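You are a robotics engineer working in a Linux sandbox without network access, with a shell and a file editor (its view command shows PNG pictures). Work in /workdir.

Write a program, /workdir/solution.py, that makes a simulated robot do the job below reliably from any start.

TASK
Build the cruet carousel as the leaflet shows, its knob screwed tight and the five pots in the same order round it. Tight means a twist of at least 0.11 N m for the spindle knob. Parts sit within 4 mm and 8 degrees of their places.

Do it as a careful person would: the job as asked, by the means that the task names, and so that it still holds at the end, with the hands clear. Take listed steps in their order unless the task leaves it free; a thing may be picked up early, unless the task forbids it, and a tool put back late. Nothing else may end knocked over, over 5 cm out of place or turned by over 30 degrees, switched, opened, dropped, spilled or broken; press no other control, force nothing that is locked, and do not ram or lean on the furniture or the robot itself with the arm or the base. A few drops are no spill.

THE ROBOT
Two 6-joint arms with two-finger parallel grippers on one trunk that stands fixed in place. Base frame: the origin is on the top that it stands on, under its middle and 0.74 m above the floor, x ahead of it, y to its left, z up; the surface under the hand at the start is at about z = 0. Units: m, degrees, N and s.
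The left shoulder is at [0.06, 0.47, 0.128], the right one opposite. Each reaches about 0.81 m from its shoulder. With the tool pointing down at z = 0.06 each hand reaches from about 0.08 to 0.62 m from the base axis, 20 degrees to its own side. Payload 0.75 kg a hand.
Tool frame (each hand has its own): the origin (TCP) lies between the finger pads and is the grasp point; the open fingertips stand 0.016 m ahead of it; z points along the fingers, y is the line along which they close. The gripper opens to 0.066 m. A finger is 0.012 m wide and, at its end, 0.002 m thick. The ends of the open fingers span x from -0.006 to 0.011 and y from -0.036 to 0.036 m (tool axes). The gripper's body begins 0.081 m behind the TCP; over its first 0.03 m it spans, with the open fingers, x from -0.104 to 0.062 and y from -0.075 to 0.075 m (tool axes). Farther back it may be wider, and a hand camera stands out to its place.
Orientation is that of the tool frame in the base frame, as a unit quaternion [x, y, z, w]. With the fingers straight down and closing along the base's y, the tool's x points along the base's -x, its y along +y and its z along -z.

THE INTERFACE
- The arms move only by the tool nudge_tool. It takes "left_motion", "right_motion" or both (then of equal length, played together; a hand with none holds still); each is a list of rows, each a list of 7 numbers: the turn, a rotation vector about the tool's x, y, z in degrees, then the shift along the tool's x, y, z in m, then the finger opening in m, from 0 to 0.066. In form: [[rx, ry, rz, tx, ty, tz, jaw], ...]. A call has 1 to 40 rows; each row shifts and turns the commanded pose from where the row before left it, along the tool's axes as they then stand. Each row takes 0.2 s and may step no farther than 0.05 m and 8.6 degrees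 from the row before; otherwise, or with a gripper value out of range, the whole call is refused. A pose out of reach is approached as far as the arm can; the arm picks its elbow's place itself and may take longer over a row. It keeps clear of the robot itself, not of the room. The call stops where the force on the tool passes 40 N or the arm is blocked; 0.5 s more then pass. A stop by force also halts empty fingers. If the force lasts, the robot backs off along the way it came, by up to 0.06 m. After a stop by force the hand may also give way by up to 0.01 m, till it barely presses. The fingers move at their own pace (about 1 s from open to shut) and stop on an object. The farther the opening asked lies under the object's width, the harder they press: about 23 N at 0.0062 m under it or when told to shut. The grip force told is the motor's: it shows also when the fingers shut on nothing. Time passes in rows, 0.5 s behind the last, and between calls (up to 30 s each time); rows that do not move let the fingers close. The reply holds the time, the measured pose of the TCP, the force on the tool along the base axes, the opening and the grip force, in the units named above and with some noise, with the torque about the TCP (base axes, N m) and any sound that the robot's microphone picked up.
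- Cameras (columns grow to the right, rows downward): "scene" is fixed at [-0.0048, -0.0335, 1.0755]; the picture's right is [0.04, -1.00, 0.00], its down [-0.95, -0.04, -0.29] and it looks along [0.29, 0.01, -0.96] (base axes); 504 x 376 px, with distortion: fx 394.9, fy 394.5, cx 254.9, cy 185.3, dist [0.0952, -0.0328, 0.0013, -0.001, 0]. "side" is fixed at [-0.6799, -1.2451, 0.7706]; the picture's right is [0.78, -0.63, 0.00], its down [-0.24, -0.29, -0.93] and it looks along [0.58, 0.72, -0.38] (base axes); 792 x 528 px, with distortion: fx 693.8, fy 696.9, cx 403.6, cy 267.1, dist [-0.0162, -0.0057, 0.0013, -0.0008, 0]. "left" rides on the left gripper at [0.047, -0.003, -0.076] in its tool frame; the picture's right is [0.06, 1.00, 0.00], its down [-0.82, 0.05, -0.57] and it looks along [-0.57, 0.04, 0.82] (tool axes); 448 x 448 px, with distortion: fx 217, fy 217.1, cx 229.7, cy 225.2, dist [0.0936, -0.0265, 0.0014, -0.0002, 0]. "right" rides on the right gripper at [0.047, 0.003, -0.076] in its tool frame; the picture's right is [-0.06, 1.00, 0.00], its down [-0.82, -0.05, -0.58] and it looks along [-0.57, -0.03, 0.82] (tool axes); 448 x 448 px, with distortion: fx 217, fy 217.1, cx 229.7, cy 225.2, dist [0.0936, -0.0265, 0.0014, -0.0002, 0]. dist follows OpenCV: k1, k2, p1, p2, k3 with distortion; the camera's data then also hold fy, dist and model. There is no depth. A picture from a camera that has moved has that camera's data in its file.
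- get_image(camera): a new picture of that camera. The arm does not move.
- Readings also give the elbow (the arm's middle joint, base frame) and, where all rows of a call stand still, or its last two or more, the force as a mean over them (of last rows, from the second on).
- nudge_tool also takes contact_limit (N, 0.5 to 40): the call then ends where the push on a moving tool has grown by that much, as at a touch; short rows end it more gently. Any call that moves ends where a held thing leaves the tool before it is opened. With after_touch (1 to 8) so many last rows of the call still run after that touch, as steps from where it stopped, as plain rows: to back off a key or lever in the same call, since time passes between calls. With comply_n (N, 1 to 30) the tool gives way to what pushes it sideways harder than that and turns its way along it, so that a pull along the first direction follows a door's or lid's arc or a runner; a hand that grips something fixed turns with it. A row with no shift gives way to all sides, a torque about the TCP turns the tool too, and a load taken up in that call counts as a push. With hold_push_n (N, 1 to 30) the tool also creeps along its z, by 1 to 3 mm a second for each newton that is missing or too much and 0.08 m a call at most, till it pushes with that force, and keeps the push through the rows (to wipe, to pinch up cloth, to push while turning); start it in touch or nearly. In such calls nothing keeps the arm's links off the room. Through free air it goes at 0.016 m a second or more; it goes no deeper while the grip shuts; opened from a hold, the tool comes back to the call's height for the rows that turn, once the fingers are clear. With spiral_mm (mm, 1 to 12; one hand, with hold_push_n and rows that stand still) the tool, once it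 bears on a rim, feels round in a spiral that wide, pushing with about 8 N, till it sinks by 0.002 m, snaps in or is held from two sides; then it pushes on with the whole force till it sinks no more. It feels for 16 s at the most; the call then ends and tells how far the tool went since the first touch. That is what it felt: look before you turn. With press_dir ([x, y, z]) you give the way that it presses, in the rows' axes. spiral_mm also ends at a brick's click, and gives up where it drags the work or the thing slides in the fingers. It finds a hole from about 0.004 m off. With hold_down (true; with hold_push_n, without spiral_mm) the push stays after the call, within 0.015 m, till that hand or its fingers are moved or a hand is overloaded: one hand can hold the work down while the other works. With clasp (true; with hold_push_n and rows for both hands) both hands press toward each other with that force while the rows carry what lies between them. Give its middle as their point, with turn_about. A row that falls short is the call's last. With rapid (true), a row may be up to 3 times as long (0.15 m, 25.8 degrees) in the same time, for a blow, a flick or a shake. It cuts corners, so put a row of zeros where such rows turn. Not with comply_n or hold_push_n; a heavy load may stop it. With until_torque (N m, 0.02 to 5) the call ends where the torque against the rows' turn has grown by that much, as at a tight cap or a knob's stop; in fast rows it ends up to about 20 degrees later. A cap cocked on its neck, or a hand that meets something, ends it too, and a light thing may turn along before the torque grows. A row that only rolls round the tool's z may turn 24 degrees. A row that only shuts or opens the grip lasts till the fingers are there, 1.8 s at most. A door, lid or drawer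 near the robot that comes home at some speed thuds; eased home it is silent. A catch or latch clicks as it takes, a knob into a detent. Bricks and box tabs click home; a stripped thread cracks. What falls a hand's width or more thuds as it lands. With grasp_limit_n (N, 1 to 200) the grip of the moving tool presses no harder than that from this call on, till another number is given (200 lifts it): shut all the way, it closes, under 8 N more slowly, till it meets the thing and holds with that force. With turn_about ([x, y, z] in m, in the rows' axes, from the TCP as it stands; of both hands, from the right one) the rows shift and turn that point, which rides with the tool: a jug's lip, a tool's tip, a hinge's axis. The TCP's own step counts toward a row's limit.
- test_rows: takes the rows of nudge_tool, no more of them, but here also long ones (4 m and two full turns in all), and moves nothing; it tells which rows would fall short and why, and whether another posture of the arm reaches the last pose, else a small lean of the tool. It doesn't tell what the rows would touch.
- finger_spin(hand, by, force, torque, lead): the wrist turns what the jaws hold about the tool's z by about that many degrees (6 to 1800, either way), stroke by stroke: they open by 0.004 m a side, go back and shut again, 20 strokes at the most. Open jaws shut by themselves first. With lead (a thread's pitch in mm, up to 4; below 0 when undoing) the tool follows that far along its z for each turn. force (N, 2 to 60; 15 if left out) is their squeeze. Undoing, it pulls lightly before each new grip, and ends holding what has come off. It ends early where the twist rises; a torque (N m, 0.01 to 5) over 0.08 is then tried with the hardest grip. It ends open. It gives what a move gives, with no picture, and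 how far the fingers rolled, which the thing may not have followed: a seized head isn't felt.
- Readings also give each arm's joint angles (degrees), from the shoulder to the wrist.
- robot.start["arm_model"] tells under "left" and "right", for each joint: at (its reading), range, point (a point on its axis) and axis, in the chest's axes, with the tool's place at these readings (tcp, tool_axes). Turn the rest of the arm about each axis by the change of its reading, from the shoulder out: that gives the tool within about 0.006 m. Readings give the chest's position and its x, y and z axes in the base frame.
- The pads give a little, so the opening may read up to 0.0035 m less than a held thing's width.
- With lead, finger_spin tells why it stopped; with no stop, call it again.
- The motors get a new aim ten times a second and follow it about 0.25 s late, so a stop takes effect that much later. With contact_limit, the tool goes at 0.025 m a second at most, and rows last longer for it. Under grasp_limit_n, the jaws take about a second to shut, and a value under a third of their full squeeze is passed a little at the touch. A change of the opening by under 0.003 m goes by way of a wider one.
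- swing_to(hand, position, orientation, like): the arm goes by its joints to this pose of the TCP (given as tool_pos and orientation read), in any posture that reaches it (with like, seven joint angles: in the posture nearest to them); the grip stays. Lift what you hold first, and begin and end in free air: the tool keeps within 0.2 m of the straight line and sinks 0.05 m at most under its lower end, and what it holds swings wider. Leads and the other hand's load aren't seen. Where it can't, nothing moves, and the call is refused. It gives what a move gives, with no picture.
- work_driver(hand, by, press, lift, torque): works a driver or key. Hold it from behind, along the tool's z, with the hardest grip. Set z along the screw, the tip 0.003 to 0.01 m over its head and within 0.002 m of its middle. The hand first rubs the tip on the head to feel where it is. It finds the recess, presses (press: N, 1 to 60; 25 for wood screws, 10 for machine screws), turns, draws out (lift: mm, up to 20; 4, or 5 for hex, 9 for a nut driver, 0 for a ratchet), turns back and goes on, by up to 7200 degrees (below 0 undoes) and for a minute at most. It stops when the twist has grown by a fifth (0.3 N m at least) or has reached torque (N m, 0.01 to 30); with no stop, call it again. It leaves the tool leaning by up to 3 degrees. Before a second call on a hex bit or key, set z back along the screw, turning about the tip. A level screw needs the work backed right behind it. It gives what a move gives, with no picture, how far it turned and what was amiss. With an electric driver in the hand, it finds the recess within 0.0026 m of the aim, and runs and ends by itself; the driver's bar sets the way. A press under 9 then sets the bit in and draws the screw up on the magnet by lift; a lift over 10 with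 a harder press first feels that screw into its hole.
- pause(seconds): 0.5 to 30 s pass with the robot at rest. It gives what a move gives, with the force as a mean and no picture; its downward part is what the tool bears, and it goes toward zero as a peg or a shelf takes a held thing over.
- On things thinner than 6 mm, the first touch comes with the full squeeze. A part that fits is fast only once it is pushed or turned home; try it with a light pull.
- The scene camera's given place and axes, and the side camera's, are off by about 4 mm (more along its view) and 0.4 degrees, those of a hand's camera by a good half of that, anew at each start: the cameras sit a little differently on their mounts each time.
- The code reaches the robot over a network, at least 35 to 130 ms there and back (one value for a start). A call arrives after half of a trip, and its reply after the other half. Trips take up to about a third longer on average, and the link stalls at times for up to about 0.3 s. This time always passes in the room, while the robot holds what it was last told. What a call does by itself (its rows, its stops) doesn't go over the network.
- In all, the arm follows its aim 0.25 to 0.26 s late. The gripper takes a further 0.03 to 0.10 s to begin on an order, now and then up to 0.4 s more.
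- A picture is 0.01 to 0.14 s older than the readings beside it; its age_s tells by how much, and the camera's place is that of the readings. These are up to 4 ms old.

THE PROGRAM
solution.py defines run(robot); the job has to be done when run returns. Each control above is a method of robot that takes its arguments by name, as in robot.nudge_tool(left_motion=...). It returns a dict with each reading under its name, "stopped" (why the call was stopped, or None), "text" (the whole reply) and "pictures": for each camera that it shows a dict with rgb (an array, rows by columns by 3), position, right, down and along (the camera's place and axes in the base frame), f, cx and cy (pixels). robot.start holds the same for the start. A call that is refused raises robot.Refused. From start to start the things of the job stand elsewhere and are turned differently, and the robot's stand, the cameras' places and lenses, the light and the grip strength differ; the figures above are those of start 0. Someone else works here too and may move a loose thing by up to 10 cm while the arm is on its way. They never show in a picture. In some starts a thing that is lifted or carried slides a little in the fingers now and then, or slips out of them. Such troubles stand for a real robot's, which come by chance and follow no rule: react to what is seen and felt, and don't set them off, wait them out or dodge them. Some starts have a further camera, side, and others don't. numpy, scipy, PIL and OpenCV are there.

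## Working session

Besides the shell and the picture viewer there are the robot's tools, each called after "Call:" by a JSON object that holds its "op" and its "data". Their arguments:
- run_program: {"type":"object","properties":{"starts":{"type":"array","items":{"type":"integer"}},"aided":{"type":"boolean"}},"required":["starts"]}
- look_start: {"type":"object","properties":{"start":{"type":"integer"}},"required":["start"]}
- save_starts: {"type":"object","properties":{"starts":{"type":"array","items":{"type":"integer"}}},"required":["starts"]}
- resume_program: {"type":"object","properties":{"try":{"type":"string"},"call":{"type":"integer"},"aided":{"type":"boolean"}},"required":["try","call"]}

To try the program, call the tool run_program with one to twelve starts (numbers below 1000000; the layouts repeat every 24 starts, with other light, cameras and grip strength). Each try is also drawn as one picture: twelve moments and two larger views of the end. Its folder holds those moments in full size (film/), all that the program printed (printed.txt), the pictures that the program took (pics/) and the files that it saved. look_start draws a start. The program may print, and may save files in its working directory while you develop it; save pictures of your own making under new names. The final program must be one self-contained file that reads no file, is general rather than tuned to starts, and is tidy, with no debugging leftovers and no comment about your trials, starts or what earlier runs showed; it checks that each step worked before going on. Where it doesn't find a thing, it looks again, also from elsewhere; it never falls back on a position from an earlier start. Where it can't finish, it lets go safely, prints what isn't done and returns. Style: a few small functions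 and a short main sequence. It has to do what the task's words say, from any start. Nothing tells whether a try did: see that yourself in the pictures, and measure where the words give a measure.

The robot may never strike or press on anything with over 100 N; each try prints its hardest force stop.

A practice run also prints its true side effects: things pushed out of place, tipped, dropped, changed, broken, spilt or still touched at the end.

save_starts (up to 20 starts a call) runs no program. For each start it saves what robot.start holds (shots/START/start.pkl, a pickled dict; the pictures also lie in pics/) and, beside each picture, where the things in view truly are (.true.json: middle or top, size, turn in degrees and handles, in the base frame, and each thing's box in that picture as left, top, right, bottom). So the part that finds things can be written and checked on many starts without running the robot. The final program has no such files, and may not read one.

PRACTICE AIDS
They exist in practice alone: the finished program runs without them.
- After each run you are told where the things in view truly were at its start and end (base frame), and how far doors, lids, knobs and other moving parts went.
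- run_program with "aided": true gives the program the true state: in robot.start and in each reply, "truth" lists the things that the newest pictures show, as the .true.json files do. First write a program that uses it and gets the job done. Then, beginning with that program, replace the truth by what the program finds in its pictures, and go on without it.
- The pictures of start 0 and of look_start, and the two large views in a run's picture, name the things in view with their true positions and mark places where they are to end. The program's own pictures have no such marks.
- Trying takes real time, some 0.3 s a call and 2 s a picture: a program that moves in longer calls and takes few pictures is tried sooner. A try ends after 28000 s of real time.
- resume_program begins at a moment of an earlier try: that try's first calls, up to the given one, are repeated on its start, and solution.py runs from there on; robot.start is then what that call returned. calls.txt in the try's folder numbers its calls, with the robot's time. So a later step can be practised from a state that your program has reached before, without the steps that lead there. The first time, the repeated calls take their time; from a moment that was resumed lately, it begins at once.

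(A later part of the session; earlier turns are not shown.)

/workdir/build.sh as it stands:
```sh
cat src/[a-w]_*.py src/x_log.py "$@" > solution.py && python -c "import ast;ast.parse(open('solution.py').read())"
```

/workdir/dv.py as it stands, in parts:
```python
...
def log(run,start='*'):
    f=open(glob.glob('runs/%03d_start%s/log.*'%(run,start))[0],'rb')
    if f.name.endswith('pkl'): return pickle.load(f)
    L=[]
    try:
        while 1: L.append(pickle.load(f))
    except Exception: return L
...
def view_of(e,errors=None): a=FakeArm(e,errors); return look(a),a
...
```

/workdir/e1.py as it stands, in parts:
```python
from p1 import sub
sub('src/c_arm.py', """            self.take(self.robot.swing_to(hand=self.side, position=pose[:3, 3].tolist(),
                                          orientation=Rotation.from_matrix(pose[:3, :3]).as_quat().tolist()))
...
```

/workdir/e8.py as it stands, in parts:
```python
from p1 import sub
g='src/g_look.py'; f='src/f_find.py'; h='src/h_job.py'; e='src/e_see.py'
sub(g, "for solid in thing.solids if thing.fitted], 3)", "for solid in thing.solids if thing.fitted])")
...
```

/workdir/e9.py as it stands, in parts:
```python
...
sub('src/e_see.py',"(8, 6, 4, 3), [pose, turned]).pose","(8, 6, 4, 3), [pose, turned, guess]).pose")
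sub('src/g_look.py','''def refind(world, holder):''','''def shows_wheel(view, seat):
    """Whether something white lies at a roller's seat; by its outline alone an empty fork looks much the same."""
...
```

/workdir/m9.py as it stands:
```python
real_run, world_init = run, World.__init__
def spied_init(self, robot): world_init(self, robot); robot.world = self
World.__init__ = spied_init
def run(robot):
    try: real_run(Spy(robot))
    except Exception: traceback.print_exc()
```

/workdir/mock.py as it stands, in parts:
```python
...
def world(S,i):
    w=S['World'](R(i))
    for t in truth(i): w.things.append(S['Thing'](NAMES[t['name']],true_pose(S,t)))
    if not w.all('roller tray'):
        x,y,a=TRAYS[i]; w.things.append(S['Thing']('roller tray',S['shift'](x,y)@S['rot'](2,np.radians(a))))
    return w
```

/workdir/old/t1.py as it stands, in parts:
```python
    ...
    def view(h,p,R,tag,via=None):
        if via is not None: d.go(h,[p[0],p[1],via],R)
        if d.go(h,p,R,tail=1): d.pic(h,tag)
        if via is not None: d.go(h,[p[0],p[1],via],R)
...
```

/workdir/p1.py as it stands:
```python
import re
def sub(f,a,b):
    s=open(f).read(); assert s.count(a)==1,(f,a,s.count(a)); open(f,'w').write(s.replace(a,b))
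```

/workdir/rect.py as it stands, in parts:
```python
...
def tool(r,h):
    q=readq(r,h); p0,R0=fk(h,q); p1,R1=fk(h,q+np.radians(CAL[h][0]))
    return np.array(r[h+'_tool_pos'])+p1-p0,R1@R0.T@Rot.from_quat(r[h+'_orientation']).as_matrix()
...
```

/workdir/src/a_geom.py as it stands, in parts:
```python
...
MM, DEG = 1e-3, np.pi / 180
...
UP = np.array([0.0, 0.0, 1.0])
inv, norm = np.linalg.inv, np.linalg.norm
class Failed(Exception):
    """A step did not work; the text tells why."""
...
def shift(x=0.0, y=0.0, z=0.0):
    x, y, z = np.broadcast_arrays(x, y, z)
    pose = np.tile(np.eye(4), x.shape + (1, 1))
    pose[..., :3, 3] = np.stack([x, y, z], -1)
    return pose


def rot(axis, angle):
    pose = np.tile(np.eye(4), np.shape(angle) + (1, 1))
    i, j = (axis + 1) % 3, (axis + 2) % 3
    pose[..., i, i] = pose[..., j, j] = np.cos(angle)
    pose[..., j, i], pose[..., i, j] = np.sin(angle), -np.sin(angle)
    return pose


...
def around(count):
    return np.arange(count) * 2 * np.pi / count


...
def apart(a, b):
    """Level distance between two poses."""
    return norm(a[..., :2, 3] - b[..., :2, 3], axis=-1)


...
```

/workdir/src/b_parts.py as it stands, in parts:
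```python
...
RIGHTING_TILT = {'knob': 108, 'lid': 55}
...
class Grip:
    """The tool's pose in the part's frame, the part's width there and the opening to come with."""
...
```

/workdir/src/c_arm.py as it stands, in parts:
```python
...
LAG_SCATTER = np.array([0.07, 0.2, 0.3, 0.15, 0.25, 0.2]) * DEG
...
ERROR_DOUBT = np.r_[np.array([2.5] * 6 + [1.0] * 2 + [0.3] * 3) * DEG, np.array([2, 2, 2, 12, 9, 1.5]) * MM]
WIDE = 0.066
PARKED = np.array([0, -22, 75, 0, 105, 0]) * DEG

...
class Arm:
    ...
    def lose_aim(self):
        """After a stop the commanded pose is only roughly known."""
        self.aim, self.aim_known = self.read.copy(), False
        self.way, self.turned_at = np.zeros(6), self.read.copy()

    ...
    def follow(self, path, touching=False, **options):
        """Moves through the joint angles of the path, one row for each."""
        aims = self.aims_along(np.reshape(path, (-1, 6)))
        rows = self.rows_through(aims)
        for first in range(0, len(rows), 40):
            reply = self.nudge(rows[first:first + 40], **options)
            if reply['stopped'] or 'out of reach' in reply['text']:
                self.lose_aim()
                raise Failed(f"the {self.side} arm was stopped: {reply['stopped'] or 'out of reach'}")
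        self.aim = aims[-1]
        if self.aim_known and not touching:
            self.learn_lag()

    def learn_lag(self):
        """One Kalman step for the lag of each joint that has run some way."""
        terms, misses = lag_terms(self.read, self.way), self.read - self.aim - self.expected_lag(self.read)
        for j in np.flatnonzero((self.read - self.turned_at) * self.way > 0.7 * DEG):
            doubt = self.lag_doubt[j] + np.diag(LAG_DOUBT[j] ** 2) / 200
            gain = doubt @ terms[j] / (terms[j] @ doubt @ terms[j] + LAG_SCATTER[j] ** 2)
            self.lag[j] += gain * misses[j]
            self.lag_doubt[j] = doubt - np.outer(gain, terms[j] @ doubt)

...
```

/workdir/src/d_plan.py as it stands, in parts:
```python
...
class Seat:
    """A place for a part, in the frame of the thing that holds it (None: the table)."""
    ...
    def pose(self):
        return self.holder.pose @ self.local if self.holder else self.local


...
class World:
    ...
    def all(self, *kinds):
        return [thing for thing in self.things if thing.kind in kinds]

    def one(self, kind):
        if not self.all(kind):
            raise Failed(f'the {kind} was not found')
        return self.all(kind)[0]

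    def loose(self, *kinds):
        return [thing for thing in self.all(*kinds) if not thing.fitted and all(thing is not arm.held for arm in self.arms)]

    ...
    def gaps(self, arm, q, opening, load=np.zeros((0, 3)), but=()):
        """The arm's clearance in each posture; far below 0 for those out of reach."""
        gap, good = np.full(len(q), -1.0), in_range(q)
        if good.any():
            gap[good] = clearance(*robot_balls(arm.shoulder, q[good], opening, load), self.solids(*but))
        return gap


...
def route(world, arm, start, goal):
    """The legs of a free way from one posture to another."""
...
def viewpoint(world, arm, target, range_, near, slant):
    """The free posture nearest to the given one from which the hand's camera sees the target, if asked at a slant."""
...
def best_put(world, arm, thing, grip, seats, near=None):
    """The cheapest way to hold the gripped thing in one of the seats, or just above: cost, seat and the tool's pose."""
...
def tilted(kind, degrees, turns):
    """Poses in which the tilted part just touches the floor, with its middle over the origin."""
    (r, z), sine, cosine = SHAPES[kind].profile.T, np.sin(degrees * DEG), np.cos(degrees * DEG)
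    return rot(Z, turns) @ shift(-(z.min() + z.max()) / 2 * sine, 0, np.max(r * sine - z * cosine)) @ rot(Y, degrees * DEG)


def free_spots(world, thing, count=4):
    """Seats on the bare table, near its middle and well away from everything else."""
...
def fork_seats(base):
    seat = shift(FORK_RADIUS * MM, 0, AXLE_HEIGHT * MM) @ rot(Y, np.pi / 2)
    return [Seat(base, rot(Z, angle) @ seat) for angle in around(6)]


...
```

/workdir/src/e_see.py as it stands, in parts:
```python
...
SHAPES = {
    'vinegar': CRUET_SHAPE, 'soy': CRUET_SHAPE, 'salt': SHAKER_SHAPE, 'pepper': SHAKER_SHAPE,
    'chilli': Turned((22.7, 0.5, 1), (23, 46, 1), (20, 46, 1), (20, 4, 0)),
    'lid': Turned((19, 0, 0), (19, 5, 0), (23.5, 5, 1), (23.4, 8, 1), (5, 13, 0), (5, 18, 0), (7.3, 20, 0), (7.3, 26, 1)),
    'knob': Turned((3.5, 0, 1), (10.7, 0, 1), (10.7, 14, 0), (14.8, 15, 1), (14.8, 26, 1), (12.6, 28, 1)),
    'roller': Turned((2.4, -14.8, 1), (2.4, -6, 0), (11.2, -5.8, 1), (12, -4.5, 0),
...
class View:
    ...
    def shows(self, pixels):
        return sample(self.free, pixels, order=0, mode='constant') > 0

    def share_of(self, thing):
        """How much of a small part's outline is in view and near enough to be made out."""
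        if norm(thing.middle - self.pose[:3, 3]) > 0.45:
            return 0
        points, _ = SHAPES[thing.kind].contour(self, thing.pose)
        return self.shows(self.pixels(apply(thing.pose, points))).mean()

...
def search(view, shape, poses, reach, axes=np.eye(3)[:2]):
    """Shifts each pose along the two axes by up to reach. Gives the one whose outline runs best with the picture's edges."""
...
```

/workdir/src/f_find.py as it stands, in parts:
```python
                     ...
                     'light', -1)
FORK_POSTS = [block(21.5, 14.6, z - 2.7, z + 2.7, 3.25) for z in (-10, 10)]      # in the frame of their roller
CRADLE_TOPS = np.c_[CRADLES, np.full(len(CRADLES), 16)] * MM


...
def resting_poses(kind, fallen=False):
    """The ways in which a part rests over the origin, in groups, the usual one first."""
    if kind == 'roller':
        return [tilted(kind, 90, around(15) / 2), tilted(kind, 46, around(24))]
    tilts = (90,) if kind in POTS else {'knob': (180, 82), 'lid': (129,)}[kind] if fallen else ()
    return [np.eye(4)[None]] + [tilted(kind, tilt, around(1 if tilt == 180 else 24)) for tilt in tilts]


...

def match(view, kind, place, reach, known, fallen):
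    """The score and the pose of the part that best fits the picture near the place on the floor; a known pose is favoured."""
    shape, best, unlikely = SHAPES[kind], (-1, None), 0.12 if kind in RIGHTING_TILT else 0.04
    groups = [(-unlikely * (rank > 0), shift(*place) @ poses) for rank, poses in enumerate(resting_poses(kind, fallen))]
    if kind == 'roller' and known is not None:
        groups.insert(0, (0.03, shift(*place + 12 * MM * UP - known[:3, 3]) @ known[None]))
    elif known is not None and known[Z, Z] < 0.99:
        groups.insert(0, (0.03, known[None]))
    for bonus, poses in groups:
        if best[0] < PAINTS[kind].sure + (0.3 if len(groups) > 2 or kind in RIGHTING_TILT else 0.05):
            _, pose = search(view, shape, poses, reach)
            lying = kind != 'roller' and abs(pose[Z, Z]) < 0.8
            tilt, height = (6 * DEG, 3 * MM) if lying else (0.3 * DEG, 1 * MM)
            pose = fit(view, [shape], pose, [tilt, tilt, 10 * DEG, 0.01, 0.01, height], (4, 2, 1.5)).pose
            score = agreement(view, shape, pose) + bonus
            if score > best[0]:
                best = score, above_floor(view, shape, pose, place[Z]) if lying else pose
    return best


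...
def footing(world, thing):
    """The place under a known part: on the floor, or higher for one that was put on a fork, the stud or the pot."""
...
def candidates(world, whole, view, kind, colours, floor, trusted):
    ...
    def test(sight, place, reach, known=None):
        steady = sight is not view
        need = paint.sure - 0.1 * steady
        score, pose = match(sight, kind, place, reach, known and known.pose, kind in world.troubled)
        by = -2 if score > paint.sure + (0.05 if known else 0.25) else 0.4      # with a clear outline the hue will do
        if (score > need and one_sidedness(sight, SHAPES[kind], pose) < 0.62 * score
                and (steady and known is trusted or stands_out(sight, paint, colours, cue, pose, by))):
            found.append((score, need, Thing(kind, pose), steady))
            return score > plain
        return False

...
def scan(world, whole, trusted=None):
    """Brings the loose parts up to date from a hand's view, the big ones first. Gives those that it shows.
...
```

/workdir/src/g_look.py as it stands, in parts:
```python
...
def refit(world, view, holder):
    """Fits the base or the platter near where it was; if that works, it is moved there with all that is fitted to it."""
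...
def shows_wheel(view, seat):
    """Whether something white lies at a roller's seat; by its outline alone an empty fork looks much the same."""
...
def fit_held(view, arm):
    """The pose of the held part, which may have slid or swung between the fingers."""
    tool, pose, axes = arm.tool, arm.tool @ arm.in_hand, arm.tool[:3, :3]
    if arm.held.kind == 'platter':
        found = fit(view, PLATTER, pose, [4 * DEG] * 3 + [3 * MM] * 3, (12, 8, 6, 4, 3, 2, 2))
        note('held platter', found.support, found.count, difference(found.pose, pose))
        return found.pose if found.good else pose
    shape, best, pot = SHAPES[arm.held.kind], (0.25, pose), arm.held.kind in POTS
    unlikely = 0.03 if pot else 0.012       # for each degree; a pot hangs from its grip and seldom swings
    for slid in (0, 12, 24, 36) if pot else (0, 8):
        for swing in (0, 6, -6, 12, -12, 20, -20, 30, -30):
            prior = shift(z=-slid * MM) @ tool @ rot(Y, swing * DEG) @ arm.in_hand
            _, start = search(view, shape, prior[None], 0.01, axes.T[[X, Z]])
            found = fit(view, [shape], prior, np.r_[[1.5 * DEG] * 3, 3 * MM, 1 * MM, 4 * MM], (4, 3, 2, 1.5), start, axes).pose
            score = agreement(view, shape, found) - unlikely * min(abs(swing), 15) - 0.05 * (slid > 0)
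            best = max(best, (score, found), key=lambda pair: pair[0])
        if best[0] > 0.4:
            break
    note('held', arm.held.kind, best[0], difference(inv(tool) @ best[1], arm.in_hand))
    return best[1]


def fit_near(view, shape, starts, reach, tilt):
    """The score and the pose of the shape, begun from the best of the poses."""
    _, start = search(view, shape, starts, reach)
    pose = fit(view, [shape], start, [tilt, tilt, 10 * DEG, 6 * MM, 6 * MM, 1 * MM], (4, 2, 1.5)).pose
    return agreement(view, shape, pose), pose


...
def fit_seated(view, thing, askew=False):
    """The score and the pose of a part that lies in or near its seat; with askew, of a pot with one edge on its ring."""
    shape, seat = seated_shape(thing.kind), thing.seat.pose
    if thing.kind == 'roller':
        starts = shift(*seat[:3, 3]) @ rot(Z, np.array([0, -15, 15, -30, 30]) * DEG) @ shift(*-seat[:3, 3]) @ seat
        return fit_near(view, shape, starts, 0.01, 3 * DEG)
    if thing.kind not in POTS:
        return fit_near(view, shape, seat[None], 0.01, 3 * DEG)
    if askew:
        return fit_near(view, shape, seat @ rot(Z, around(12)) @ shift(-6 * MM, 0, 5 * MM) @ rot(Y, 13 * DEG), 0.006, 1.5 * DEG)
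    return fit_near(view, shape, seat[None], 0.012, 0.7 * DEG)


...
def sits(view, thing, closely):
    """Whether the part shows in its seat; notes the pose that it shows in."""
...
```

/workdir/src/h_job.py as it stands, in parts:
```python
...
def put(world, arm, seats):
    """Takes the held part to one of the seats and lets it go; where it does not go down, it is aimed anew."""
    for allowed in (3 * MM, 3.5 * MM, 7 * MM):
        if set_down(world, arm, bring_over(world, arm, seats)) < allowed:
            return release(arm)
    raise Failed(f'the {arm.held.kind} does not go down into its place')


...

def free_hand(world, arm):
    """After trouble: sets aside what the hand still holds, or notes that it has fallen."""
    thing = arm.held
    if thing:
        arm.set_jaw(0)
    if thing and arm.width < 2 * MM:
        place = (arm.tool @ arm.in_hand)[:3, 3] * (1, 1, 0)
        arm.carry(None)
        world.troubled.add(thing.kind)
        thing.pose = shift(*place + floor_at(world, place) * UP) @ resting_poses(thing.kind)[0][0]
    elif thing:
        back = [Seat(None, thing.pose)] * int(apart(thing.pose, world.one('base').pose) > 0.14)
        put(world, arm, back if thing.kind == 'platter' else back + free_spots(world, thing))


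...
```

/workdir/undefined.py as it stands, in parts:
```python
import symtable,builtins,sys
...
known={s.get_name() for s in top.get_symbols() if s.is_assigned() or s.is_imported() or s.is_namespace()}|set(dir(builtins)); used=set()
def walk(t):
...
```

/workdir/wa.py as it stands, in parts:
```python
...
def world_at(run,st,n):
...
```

```bash
cd /workdir && cat > e10.py <<'E'
from p1 import sub
sub('src/c_arm.py',"""            if reply['stopped'] or 'out of reach' in reply['text']:
                self.lose_aim()
                raise Failed(f"the {self.side} arm was stopped: {reply['stopped'] or 'out of reach'}")
""","""            trouble = reply['stopped'] or ', '.join(words for words in MISHAPS if words in reply['text'])
            if trouble:
                self.lose_aim()
                raise Failed(f'the {self.side} arm did not move freely: {trouble}')
""")
sub('src/c_arm.py',"WIDE = 0.066\n","MISHAPS = 'out of reach', 'leant on something'\nWIDE = 0.066\n")
sub('src/c_arm.py',"""        for j in np.flatnonzero((self.read - self.turned_at) * self.way > 0.7 * DEG):
""","""        plausible = np.all(np.abs(misses) < 12 * LAG_SCATTER)
        for j in np.flatnonzero(plausible & ((self.read - self.turned_at) * self.way > 0.7 * DEG)):
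""")
sub('src/g_look.py',"(0, 6, -6, 12, -12, 20, -20, 30, -30)","(0, 6, -6, 12, -12, 20, -20, 30, -30, 42, -42)")
sub('src/g_look.py',"""        return fit_near(view, shape, starts, 0.01, 3 * DEG)
""","""        return fit_near(view, shape, np.vstack([starts, seat @ PERCHES]), 0.01, 3 * DEG)
""")
sub('src/f_find.py',"""# in the frame of their roller
""","""# in the frame of their roller
PERCHES = np.array([shift(-13 * MM, 0, 3.5 * MM * way) @ rot(Y, 50 * DEG * way) for way in (1, -1)])    # its wheel on one of them
""")
sub('src/f_find.py','''def match(view, kind, place, reach, known, fallen):
    """The score and the pose of the part that best fits the picture near the place on the floor; a known pose is favoured."""
    shape, best, unlikely = SHAPES[kind], (-1, None), 0.12 if kind in RIGHTING_TILT else 0.04
    groups = [(-unlikely * (rank > 0), shift(*place) @ poses) for rank, poses in enumerate(resting_poses(kind, fallen))]
    if kind == 'roller' and known is not None:
        groups.insert(0, (0.03, shift(*place + 12 * MM * UP - known[:3, 3]) @ known[None]))
    elif known is not None and known[Z, Z] < 0.99:
        groups.insert(0, (0.03, known[None]))
''','''def likely_poses(world, thing):
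    """The poses to try first for a known part: its last one unless it stands upright; at a fork also those on that."""
    if thing.kind != 'roller':
        return [thing.pose] * int(thing.pose[Z, Z] < 0.99)
    seats = [seat.pose for seat in fork_seats(world.one('base')) if apart(seat.pose, thing.pose) < 0.02]
    last = shift(*footing(world, thing) + 12 * MM * UP - thing.middle) @ thing.pose
    return [last] + seats + [seat @ perch for seat in seats for perch in PERCHES]


def match(view, kind, place, reach, likely, fallen):
    """The score and the pose of the part that best fits the picture near the place on the floor; likely poses are favoured."""
    shape, best, unlikely = SHAPES[kind], (-1, None), 0.12 if kind in RIGHTING_TILT else 0.04
    groups = [(0.03, likely)] * bool(likely)
    groups += [(-unlikely * (rank > 0), shift(*place) @ poses) for rank, poses in enumerate(resting_poses(kind, fallen))]
''')
sub('src/f_find.py',"known and known.pose, kind in world.troubled)","known and likely_poses(world, known), kind in world.troubled)")
sub('src/h_job.py',"""        put(world, arm, back if thing.kind == 'platter' else back + free_spots(world, thing))
""","""        put(world, arm, back if thing.kind == 'platter' else back + spots_for_load(world, arm))
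""")
sub('src/h_job.py','''def free_hand(world, arm):''','''def spots_for_load(world, arm):
    """Seats on the table for the held part; as a last resort it is set down at the tilt at which it is held."""
    spots, tilt = free_spots(world, arm.held), np.arccos(np.clip((arm.tool @ arm.in_hand)[Z, Z], -1, 1))
    poses = tilted(arm.held.kind, tilt / DEG, around(6))
    return spots + [Seat(None, shift(*spot.pose[:2, 3]) @ pose, 60) for spot in spots[:1] + spots[-1:] for pose in poses]


def free_hand(world, arm):''')
E
python e10.py; sh build.sh m9.py; python undefined.py; cat t39.py | head -30; cat t71.py
```

```text
unused ['LOG', '_', 'fork', 'probe', 'restored', 'true_pose']
from wa import *
import wa
ims=[]
for spec in sys.argv[1:]:
  kind,run,st,ns=spec.split(':'); L=log(int(run),st); wa.log=lambda *a:L
  for n in map(int,ns.split(',')):
    w=world_at(int(run),st,n); e=[e for e in L if e['n']==n][0]; whole,a=view_of(e); v=shown=cleared(w,whole)
    floor=floor_at(w,TABLE); col=tint(v,floor); paint=PAINTS[kind]; cue=np.maximum(col@np.float32(paint.weights),paint.least); it=[]
    for t in w.loose(kind):
        if whole.share_of(t)>0.5:
            s=sight_of(w,whole,t)
            for vv,reach in ((s,0.014),(v,0.04)):
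                sc,p=match(vv,kind,footing(w,t),reach,t.pose,True); print(n,'known',t.middle/MM,'share %.2f score %.2f'%(vv.share_of(t),sc),stands_out(vv,paint,col,cue,p,0.4),stands_out(vv,paint,col,cue,p,-2),'tilt %.0f'%(np.arccos(p[2,2])/DEG)); it.append(([SHAPES[kind]],p,(255,255,0)))
            shown=s
    for pl in spots(w,v,paint,cue,floor):
        sc,p=match(v,kind,pl,0.012 if kind=="roller" else 0.03,None,True)
        if sc>paint.sure-0.25+0.15*(kind=='roller'): print(n,'spot',pl/MM,'%.2f'%sc,'1s %.2f'%one_sidedness(v,SHAPES[kind],p),stands_out(v,paint,col,cue,p,0.4),'tilt %.0f'%(np.arccos(p[2,2])/DEG)); it.append(([SHAPES[kind]],p,(255,0,255)))
    ims.append(draw(shown,it,(224,160),160,500))
cv2.imwrite('v/c.png',grid(ims,min(3,len(ims))))
from wa import *
import wa,re,copy as cp
O=mock.load(*sorted(glob.glob('old/src_1300/[a-w]_*.py'))); O['note']=lambda *a:None
part=int(sys.argv[1]); T=[0,0]
for d in sorted(glob.glob('runs/03[12]_start*'))[::-1][part::2]:
    run,st=int(d[5:8]),d.split('start')[1]
    L=log(run,st); wa.log=lambda *a:L; N=0
    first=int(re.search(r'#(\d+) sweep',open(d+'/notes.txt').read()).group(1))
    notes=open(d+'/notes.txt').read()
    ns={int(m) for m in re.findall(r'#(\d+) (?:sweep|choice|pick change|TROUBLE)',notes)}
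    for e in L:
        if e['name']!='get_image' or e['kw']['camera']=='scene' or e['n'] not in ns or e['arms'][e['kw']['camera']]['held']: continue
        out=[]; N+=1
        for k,M in enumerate((O,S)):
            w=world_at(run,st,e['n']); view,a=view_of(e); t=time.process_time()
            try: seen=M['scan'](w,view)
            except Exception as x: print('EXC',k,st,e['n'],repr(x)); seen=[]
            T[k]+=time.process_time()-t
            out.append([(t.kind,t.middle/MM,t in seen,t.pose[2,2]) for t in w.loose(*PAINTS)])
        for sign,A,B in (('-',)+tuple(out),('+',)+tuple(out[::-1])):
            for k,m,s,z in A:
                if not any(k==k2 and norm(m-m2)<3 and s==s2 for k2,m2,s2,_ in B): print(st,e['n'],sign,k,m.round(),s,'%.2f'%z,flush=True)
    print('done',st,N,T,flush=True); wa.log=log
```

```bash
cd /workdir && sed -i 's/footing(w,t),reach,t.pose,True/footing(w,t),reach,likely_poses(w,t),True/' t39.py && cat > t81.py <<'E'
from wa import *
import wa,re
L=log(33,'178'); wa.log=lambda *a:L
for n in (124,270,272,274,281,283,285,295,317,339,342,345,347,368,370):
    e=[e for e in L if e['n']==n][0]
    if e['name']!='get_image': continue
    w=world_at(33,'178',n); view,a=view_of(e)
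    try: refit(w,view,w.one('base'))
    except Exception as x: print(x)
    seen=scan(w,view)
    for t in w.loose('roller'):
        s=min(fork_seats(w.one('base')),key=lambda s:apart(s.pose,t.pose)).pose
        if apart(s,t.pose)<0.04: print(n,t in seen,(inv(s)@t.pose)[:3,3]/MM,round(np.arcsin(t.pose[2,2])/DEG))
bad=N=0
for d in sorted(glob.glob('runs/03[123]_start*')):
    run,st=int(d[5:8]),d.split('start')[1]; wa.log=log; L=log(run,st); wa.log=lambda *a:L
    for n in sorted({int(m) for m in re.findall(r'#(\d+) seated roller',open(d+'/notes.txt').read())}):
        e=[e for e in L if e['n']==n][0]; view,a=view_of(e); w=world_at(run,st,n+1)
        for t in w.all('roller'):
            s=min(fork_seats(w.one('base')),key=lambda s:apart(s.pose,t.pose))
            if apart(s.pose,t.pose)<0.015 and view.share_of(t)>0.8:
                was=t.fitted; t.seat=s; ok=sits(view,t,True); N+=1
                if ok!=was: print(st,n,was,ok,(inv(s.pose)@t.pose)[:3,3]/MM,round(np.arcsin(t.pose[2,2])/DEG),round(norm((view.pose-t.pose)[:3,3]),2),shows_wheel(view,s.pose))
print(N)
E
time python t81.py
```

```text
270 True [-12.95   0.31   3.36] -50
272 True [-12.84   0.14   3.22] -50
274 True [-13.18   0.16   4.42] -50
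281 True [-13.16   0.71   2.45] 50
283 True [-13.08   0.2    3.85] -50
285 True [-13.05  -0.34   4.29] -50
339 True [ 1.51 -4.3  -1.78] 0
342 True [-13.51   0.02   2.57] -50
345 True [-13.     0.07   3.55] -50
347 True [-13.1   -0.15   3.9 ] -50
368 True [-13.1    0.49   4.02] -50
370 True [-13.14   0.24   4.1 ] -50
145 99 True False [-12.97  -2.9   -6.05] 50 0.19 True
145 139 True False [-12.69  -3.32  -5.92] 51 0.2 True
145 155 True False [-12.8    3.14  -6.18] 52 0.2 True
145 185 True False [-12.88  -3.4   -6.17] 52 0.2 True
145 187 True False [-12.91  -1.98  -5.86] 51 0.27 True
145 187 True False [-12.99  -2.12  -6.74] 53 0.28 True
145 187 True False [-12.92  -1.9   -4.81] 50 0.27 True
145 187 True False [-13.01  -0.39  -6.79] 54 0.28 True
145 187 True False [-12.93   0.33  -5.45] 51 0.27 True
147 140 True False [-12.96   4.74  -6.51] 50 0.2 True
147 156 True False [-12.69   2.79  -6.19] 51 0.19 True
147 184 True False [-12.81   2.91  -5.75] 51 0.19 True
152 116 True False [-12.62  -0.83  -5.75] 52 0.19 True
152 159 True False [-12.72  -2.63  -5.55] 51 0.19 True
152 196 True False [-0.05  0.2  -1.64] 0 0.32 True
152 196 True False [ 0.    0.31 -1.67] 0 0.31 True
152 243 True False [-13.03  -7.71   3.82] -49 0.27 True
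152 245 True False [-0.06  0.49 -2.32] 1 0.27 True
153 73 True False [-12.82  -0.47  -6.88] 50 0.19 True
153 150 True False [-12.79   3.03  -6.36] 50 0.19 True
153 150 True False [-12.92  -2.96  -5.84] 51 0.19 True
153 153 True False [-12.81   3.36   4.93] -48 0.24 True
154 120 True False [-13.01   2.47  -5.77] 50 0.19 True
154 120 True False [-12.84  -2.7   -6.48] 50 0.2 True
154 186 True False [-12.84   0.86   4.87] -53 0.19 True
154 186 True False [-12.83   1.91  -3.36] 48 0.27 True
154 186 True False [-0.05 -0.79 -0.61] 1 0.27 True
154 189 True False [-0.02 -0.37 -1.92] -1 0.31 True
155 81 True False [-12.7   -3.48  -4.61] 51 0.18 True
155 152 True False [-12.55   0.23  -3.99] 50 0.19 True
155 152 True False [-12.95  -2.12  -4.86] 49 0.19 True
155 186 True False [-12.92   1.83   4.45] -50 0.19 True
155 189 True False [-0.1  -1.05 -3.  ] 0 0.31 True
156 114 True False [-13.07   0.79   4.56] -48 0.19 True
156 132 True False [-12.88   5.35  -7.32] 50 0.2 True
156 147 True False [-12.88  -0.01  -3.3 ] -51 0.19 True
158 127 True False [-12.81  -2.89  -6.07] 50 0.2 True
158 191 True False [-12.87  -4.94  -7.23] 50 0.21 True
158 233 True False [-12.96  -2.66  -6.05] 50 0.19 True
158 233 True False [-12.71   2.91  -6.13] 52 0.2 True
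158 236 True False [-0.01 -0.26 -1.24] 1 0.31 True
159 66 True False [-12.63  -0.67  -4.13] 50 0.19 True
159 133 True False [-12.8    2.76  -6.02] 51 0.2 True
159 133 True False [-12.9    0.73  -3.99] -49 0.19 True
159 165 True False [-12.87   0.98  -8.36] 51 0.28 True
163 123 True False [-12.79  -2.97  -5.76] 50 0.19 True
166 174 True False [-12.76   3.54  -6.28] 52 0.2 True
166 177 True False [-13.05  -4.21  -7.35] 50 0.28 True
166 177 True False [-13.05   5.88   4.02] -48 0.27 True
167 125 True False [-13.1   -2.48  -4.86] -50 0.2 True
167 125 True False [-12.8   -1.28  -6.36] 51 0.19 True
167 155 True False [-13.14   1.12   5.42] -48 0.19 True
167 170 True False [-12.72   2.4   -5.34] 51 0.19 True
167 185 True False [ 0.11 -0.64  2.08] 1 0.29 True
167 185 True False [-0.04 -1.04 -0.04] 1 0.27 True
167 185 True False [-12.66   0.01   5.83] -52 0.19 True
167 188 True False [-12.86  -0.49   5.59] -51 0.24 True
167 188 True False [-0.03 -0.2  -1.77] 0 0.31 True
167 188 True False [-0.05 -0.24 -2.38] 1 0.3 True
167 190 True False [-13.05  -5.22  -6.36] 51 0.19 True
167 192 True False [-0.06 -0.38 -2.32] 0 0.23 True
168 125 True False [-12.87  -3.35  -5.75] 52 0.2 True
168 143 True False [-13.1    3.76   4.13] -50 0.19 True
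168 173 True False [-12.55  -3.55  -5.11] 50 0.19 True
168 176 True False [-12.98  -7.74   1.96] -50 0.27 True
169 143 True False [-12.85   2.57  -6.28] 50 0.19 True
169 143 True False [-12.9   -2.88  -5.28] 51 0.19 True
169 162 True False [-12.72   2.84  -6.12] 51 0.2 True
169 162 True False [-12.61   0.61  -4.28] 51 0.19 True
169 179 True False [-12.81  -6.06  -6.52] 51 0.2 True
169 182 True False [-0.04  0.13 -1.4 ] 0 0.32 True
169 182 True False [-0.06  0.19 -1.95] -1 0.31 True
169 182 True False [-12.91   6.17  -6.18] 50 0.27 True
170 101 True False [-12.55  -2.55  -4.6 ] 50 0.19 True
170 117 True False [-12.8   -6.21  -6.84] 51 0.21 True
170 162 True False [-12.8    2.74  -5.55] 51 0.19 True
170 194 True False [-12.75   3.29  -6.04] 51 0.2 True
170 196 True False [-12.93   1.15  -5.34] 50 0.27 True
170 196 True False [-12.86   0.23  -4.59] 50 0.27 True
170 196 True False [-12.97  -0.82  -6.18] 53 0.28 True
170 196 True False [-12.99   1.71  -5.62] 52 0.28 True
170 196 True False [-12.91  -1.41  -5.38] 51 0.27 True
170 196 True False [-13.05  -0.25  -4.73] -51 0.28 True
171 165 True False [-12.91   4.38  -6.23] 50 0.2 True
172 92 True False [-12.74   1.02  -6.36] 51 0.18 True
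172 128 True False [-12.79   2.44  -5.48] 50 0.19 True
172 145 True False [-12.8    3.46  -6.03] 51 0.19 True
172 145 True False [-12.81  -2.6   -5.79] 50 0.19 True
172 148 True False [0.01 0.05 0.63] 0 0.25 True
173 133 True False [-12.71  -2.74  -6.47] 51 0.2 True
173 210 True False [-12.64  -2.95  -5.7 ] 51 0.19 True
173 210 True False [-12.81   2.9   -6.75] 51 0.2 True
174 90 True False [-12.87   3.05  -6.06] 51 0.2 True
174 141 True False [-12.69  -2.7   -6.34] 51 0.2 True
174 160 True False [-12.93   2.71   0.68] 52 0.24 True
174 160 True False [-0.05  0.12 -0.73] 0 0.32 True
174 160 True False [-0.08  0.   -1.57] 0 0.31 True
174 162 True False [-0.44  0.12 -1.66] -1 0.18 True
175 127 True False [-12.9    4.77  -7.27] 51 0.2 True
175 159 True False [-12.88  -3.16  -6.46] 50 0.2 True
175 185 True False [-12.7   -3.11   5.79] -49 0.19 True
175 188 True False [-0.05  0.4  -2.12] 1 0.32 True
190 184 True False [-12.56  -4.95  -5.41] 51 0.19 True
190 202 True False [-12.73   2.35  -6.17] 51 0.2 True
190 204 True False [-12.96   1.43  -4.95] 52 0.28 True
190 204 True False [-12.96  -2.01  -5.7 ] 50 0.27 True
191 117 True False [-13.1   -2.6   -4.98] -50 0.2 True
191 117 True False [-12.8   -1.27  -6.2 ] 50 0.19 True
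191 195 True False [-12.75   2.58  -5.6 ] 50 0.19 True
191 197 True False [-13.02   4.76   4.01] -49 0.27 True
191 197 True False [-13.09  -4.43  -6.51] 50 0.28 True
191 197 True False [ 0.08  0.07 -0.58] 0 0.31 True
191 197 True False [-12.99   2.39  -6.31] -51 0.29 True
176 192 True False [-12.68   3.24  -6.03] 51 0.19 True
176 195 True False [ 0.01  0.2  -2.22] 0 0.31 True
176 195 True False [-0.02 -0.45 -1.95] 2 0.29 True
176 195 True False [-0.03 -0.03 -1.51] -1 0.31 True
177 75 True False [-12.82   1.74  -6.29] 50 0.19 True
177 75 False True [ 0.11 -0.06 -0.74] 1 0.21 True
177 120 True False [-12.74  -2.69  -5.82] 51 0.2 True
177 135 True False [-12.75  -3.12  -5.64] 51 0.2 True
177 135 True False [-12.82   3.22  -6.27] 51 0.2 True
177 159 True False [-12.64  -0.48  -6.73] 51 0.18 True
177 162 True False [-12.86   6.64  -6.98] 50 0.27 True
177 162 True False [ 0.01  0.42 -1.9 ] 0 0.31 True
178 267 True False [-12.87  -2.32  -5.33] 50 0.19 True
179 100 True False [-12.7   -1.5   -3.99] 49 0.19 True
179 178 True False [-12.78   2.47  -5.26] 49 0.19 True
179 210 True False [-12.97   0.8    6.31] -51 0.19 True
179 210 True False [-0.05 -0.46 -1.12] 0 0.28 True
180 184 True False [-12.77   2.66  -6.09] 49 0.2 True
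180 184 True False [-12.87  -3.13  -5.97] 51 0.2 True
180 187 True False [-0.04 -0.24 -0.31] 1 0.33 True
180 187 True False [-12.9    4.14   6.35] -52 0.23 True
181 100 True False [-12.79  -1.14  -5.39] 52 0.19 True
181 136 True False [-12.78  -2.8   -5.18] 50 0.19 True
181 158 True False [-0.01  1.03 -0.58] 0 0.25 True
181 178 True False [-12.7   -2.1    4.87] -50 0.24 True
181 178 True False [-0.07  0.47 -1.59] 0 0.31 True
182 107 True False [-12.79  -2.95  -6.16] 52 0.2 True
182 170 True False [-12.86  -2.38  -5.71] 51 0.2 True
182 185 True False [-12.69   2.87  -6.26] 52 0.2 True
182 185 True False [-12.72  -2.06  -5.88] 49 0.19 True
182 188 True False [-12.91   7.72  -6.99] 49 0.27 True
183 158 True False [-12.94   3.4   -4.6 ] -51 0.21 True
183 176 True False [-12.76  -2.38  -5.9 ] 51 0.2 True
183 204 True False [ 0.22 -1.65  5.98] 0 0.3 True
183 207 True False [-12.95  -6.52   6.93] -48 0.24 True
184 99 True False [-12.74   2.1   -5.58] 50 0.19 True
184 156 True False [-0.06  0.65 -0.61] 0 0.25 True
184 156 True False [ 0.17 -0.5  -1.62] -1 0.26 False
184 171 True False [-0.    3.03  5.97] -1 0.22 False
184 438 True False [-12.83   3.06  -6.09] 51 0.19 True
184 440 True False [-12.97  -2.52  -1.55] -50 0.29 True
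184 440 True False [-12.97   5.07   8.9 ] -49 0.29 False
184 442 True False [-12.67  -1.15  -4.95] 50 0.21 True
184 475 True False [-12.48  -0.19  -4.5 ] 51 0.19 True
184 475 True False [-12.71   2.85  -5.88] 51 0.19 True
184 480 True False [-0.1   0.55 -1.29] 1 0.32 True
185 111 True False [-12.79   3.11  -6.42] 51 0.2 True
185 173 True False [-12.8   -4.85  -2.73] 49 0.27 True
185 173 True False [-12.81   0.51   5.66] -50 0.19 True
185 173 True False [-0.03  0.13 -1.96] 0 0.26 True
185 176 True False [-0.05  0.08 -1.45] 0 0.32 True
186 81 True False [-12.78  -0.69  -5.83] 52 0.19 True
186 96 True False [-13.     2.05  -5.25] 50 0.19 True
186 183 True False [-0.06 -0.35 -2.16] 0 0.31 True
198 90 True False [-12.73   2.52  -6.61] 52 0.2 True
198 152 True False [-12.8    2.84  -5.91] 51 0.19 True
198 152 True False [-12.58   0.23  -4.25] 50 0.19 True
198 155 True False [-0.01 -0.35 -1.74] 0 0.32 True
198 155 True False [-0.11  0.01 -2.34] -1 0.31 True
680
real	0m44.123s
user	1m22.856s
sys	0m1.036s
```

```bash
cd /workdir && cat > e11.py <<'E'
from p1 import sub
sub('src/g_look.py',"np.vstack([starts, seat @ PERCHES])","starts")
s=open('src/f_find.py').read()
a,b=s.index('def likely_poses'),s.index('def match(')
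s=s[:a]+'''def likely_poses(world, view, thing):
    """The pose to try first for a known part, if any: its last one, or for a roller one on a post, if that shows."""
    if thing.kind != 'roller':
        return [thing.pose] * int(thing.pose[Z, Z] < 0.99)
    for seat in fork_seats(world.one('base')):
        if apart(seat.pose, thing.pose) < 0.02:
            score, perched = search(view, SHAPES['roller'], seat.pose @ PERCHES, 1.5 * MM)
            if score > max(0.5, search(view, SHAPES['roller'], seat.pose[None], 2.5 * MM)[0] + 0.1):
                return [perched]
    return [shift(*footing(world, thing) + 12 * MM * UP - thing.middle) @ thing.pose]


'''+s[b:]
s=s.replace("likely_poses(world, known)","likely_poses(world, sight, known)")
open('src/f_find.py','w').write(s)
E
python e11.py; sh build.sh m9.py; sed -i 's/likely_poses(w,t)/likely_poses(w,vv,t)/' t39.py; python - <<'E'
s=open('t81.py').read()
s=s.replace("was=t.fitted; t.seat=s; ok=sits(view,t,True); N+=1","was=True; ok=abs(likely_poses(w,view,t)[0][2,2])<0.5; N+=1")
open('t81.py','w').write(s)
E
time python t81.py
```

```text
270 True [-12.95   0.31   3.36] -50
272 True [-12.84   0.14   3.22] -50
274 True [-13.19   0.16   4.42] -50
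281 True [-13.08   0.38   4.12] -50
283 True [-13.08   0.2    3.85] -50
285 True [-13.05  -0.34   4.29] -50
339 True [ 1.51 -4.3  -1.78] 0
342 True [-13.51   0.02   2.57] -50
345 True [-13.     0.07   3.55] -50
347 True [-13.1   -0.15   3.9 ] -50
368 True [-13.1    0.49   4.02] -50
370 True [-13.14   0.24   4.1 ] -50
175 159 True False [-0.43  0.15  5.82] 44 0.2 True
177 60 True False [-0.12 -0.16 -2.74] 44 0.2 True
178 154 True False [-0.36 -0.04  5.94] 44 0.2 True
178 198 True False [-1.42 -4.    6.39] 44 0.21 True
680
real	0m35.534s
user	0m55.947s
sys	0m1.120s
```

```bash
cd /workdir && sh build.sh m9.py && python undefined.py && python - <<'E'
from wa import *
w=world_at(33,'178',417); a=w.arms[0]; a.held.pose=a.tool@a.in_hand
t0=time.time(); seats=spots_for_load(w,a); g=Grip(inv(a.in_hand), a.width + 2 * MM, WIDE, 0, (0, 3, 6, 9))
c,s,goal=best_put(w,a,a.held,g,seats); print(c,s.pose,len(seats),time.time()-t0)
for cor in ((0.79,0.555),(0.79,0.61),(0.73,0.57),(0.71,0.555)):
    w.corner=np.array(cor); print(cor,w.gaps(a,PARKED[None],WIDE))
E
```

```text
unused ['LOG', '_', 'fork', 'probe', 'restored', 'true_pose']
73.65161513287815 [[-0.27 -0.87 -0.42  0.17]
 [ 0.48 -0.5   0.72 -0.06]
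 [-0.84  0.    0.55  0.01]
 [ 0.    0.    0.    1.  ]] 36 0.21309995651245117
(0.79, 0.555) [-0.01]
(0.79, 0.61) [0.03]
(0.73, 0.57) [0.03]
(0.71, 0.555) [0.01]
```

```bash
cd /workdir && python - <<'E'
from wa import *
w=world_at(33,'179',60); a=w.arms[0]; a.held=None
for cor in ((0.79,0.555),(0.79,0.61),(0.73,0.57)):
    w.corner=np.array(cor); t0=time.time(); out=[]
    for pl in ((0.3,0,0),(0.1,0.32,0),(0.07,0.22,0),(0.23,0.41,0),(0.2,0.5,0),(0.6,0.4,0)):
        try:
            q=viewpoint(w,a,pl,0.32,PARKED,None); out.append((round(q[1]/DEG),len(route(w,a,PARKED,q)),len(route(w,a,q,PARKED))))
        except Failed as x: out.append(str(x))
    print(cor,out,time.time()-t0)
E
```

```text
(0.79, 0.555) ['no free way for the left arm', 'no free way for the left arm', 'no free way for the left arm', 'no free way for the left arm', 'the left arm has no view of the place', 'no free way for the left arm'] 1.1358428001403809
(0.79, 0.61) [(4, 1, 1), (-9, 1, 1), (-6, 1, 1), (-18, 1, 1), (-25, 1, 1), (4, 1, 1)] 0.03056502342224121
(0.73, 0.57) [(4, 1, 1), (-9, 2, 2), (-6, 1, 1), (-18, 1, 1), (-39, 1, 1), (4, 1, 1)] 0.2650275230407715
```

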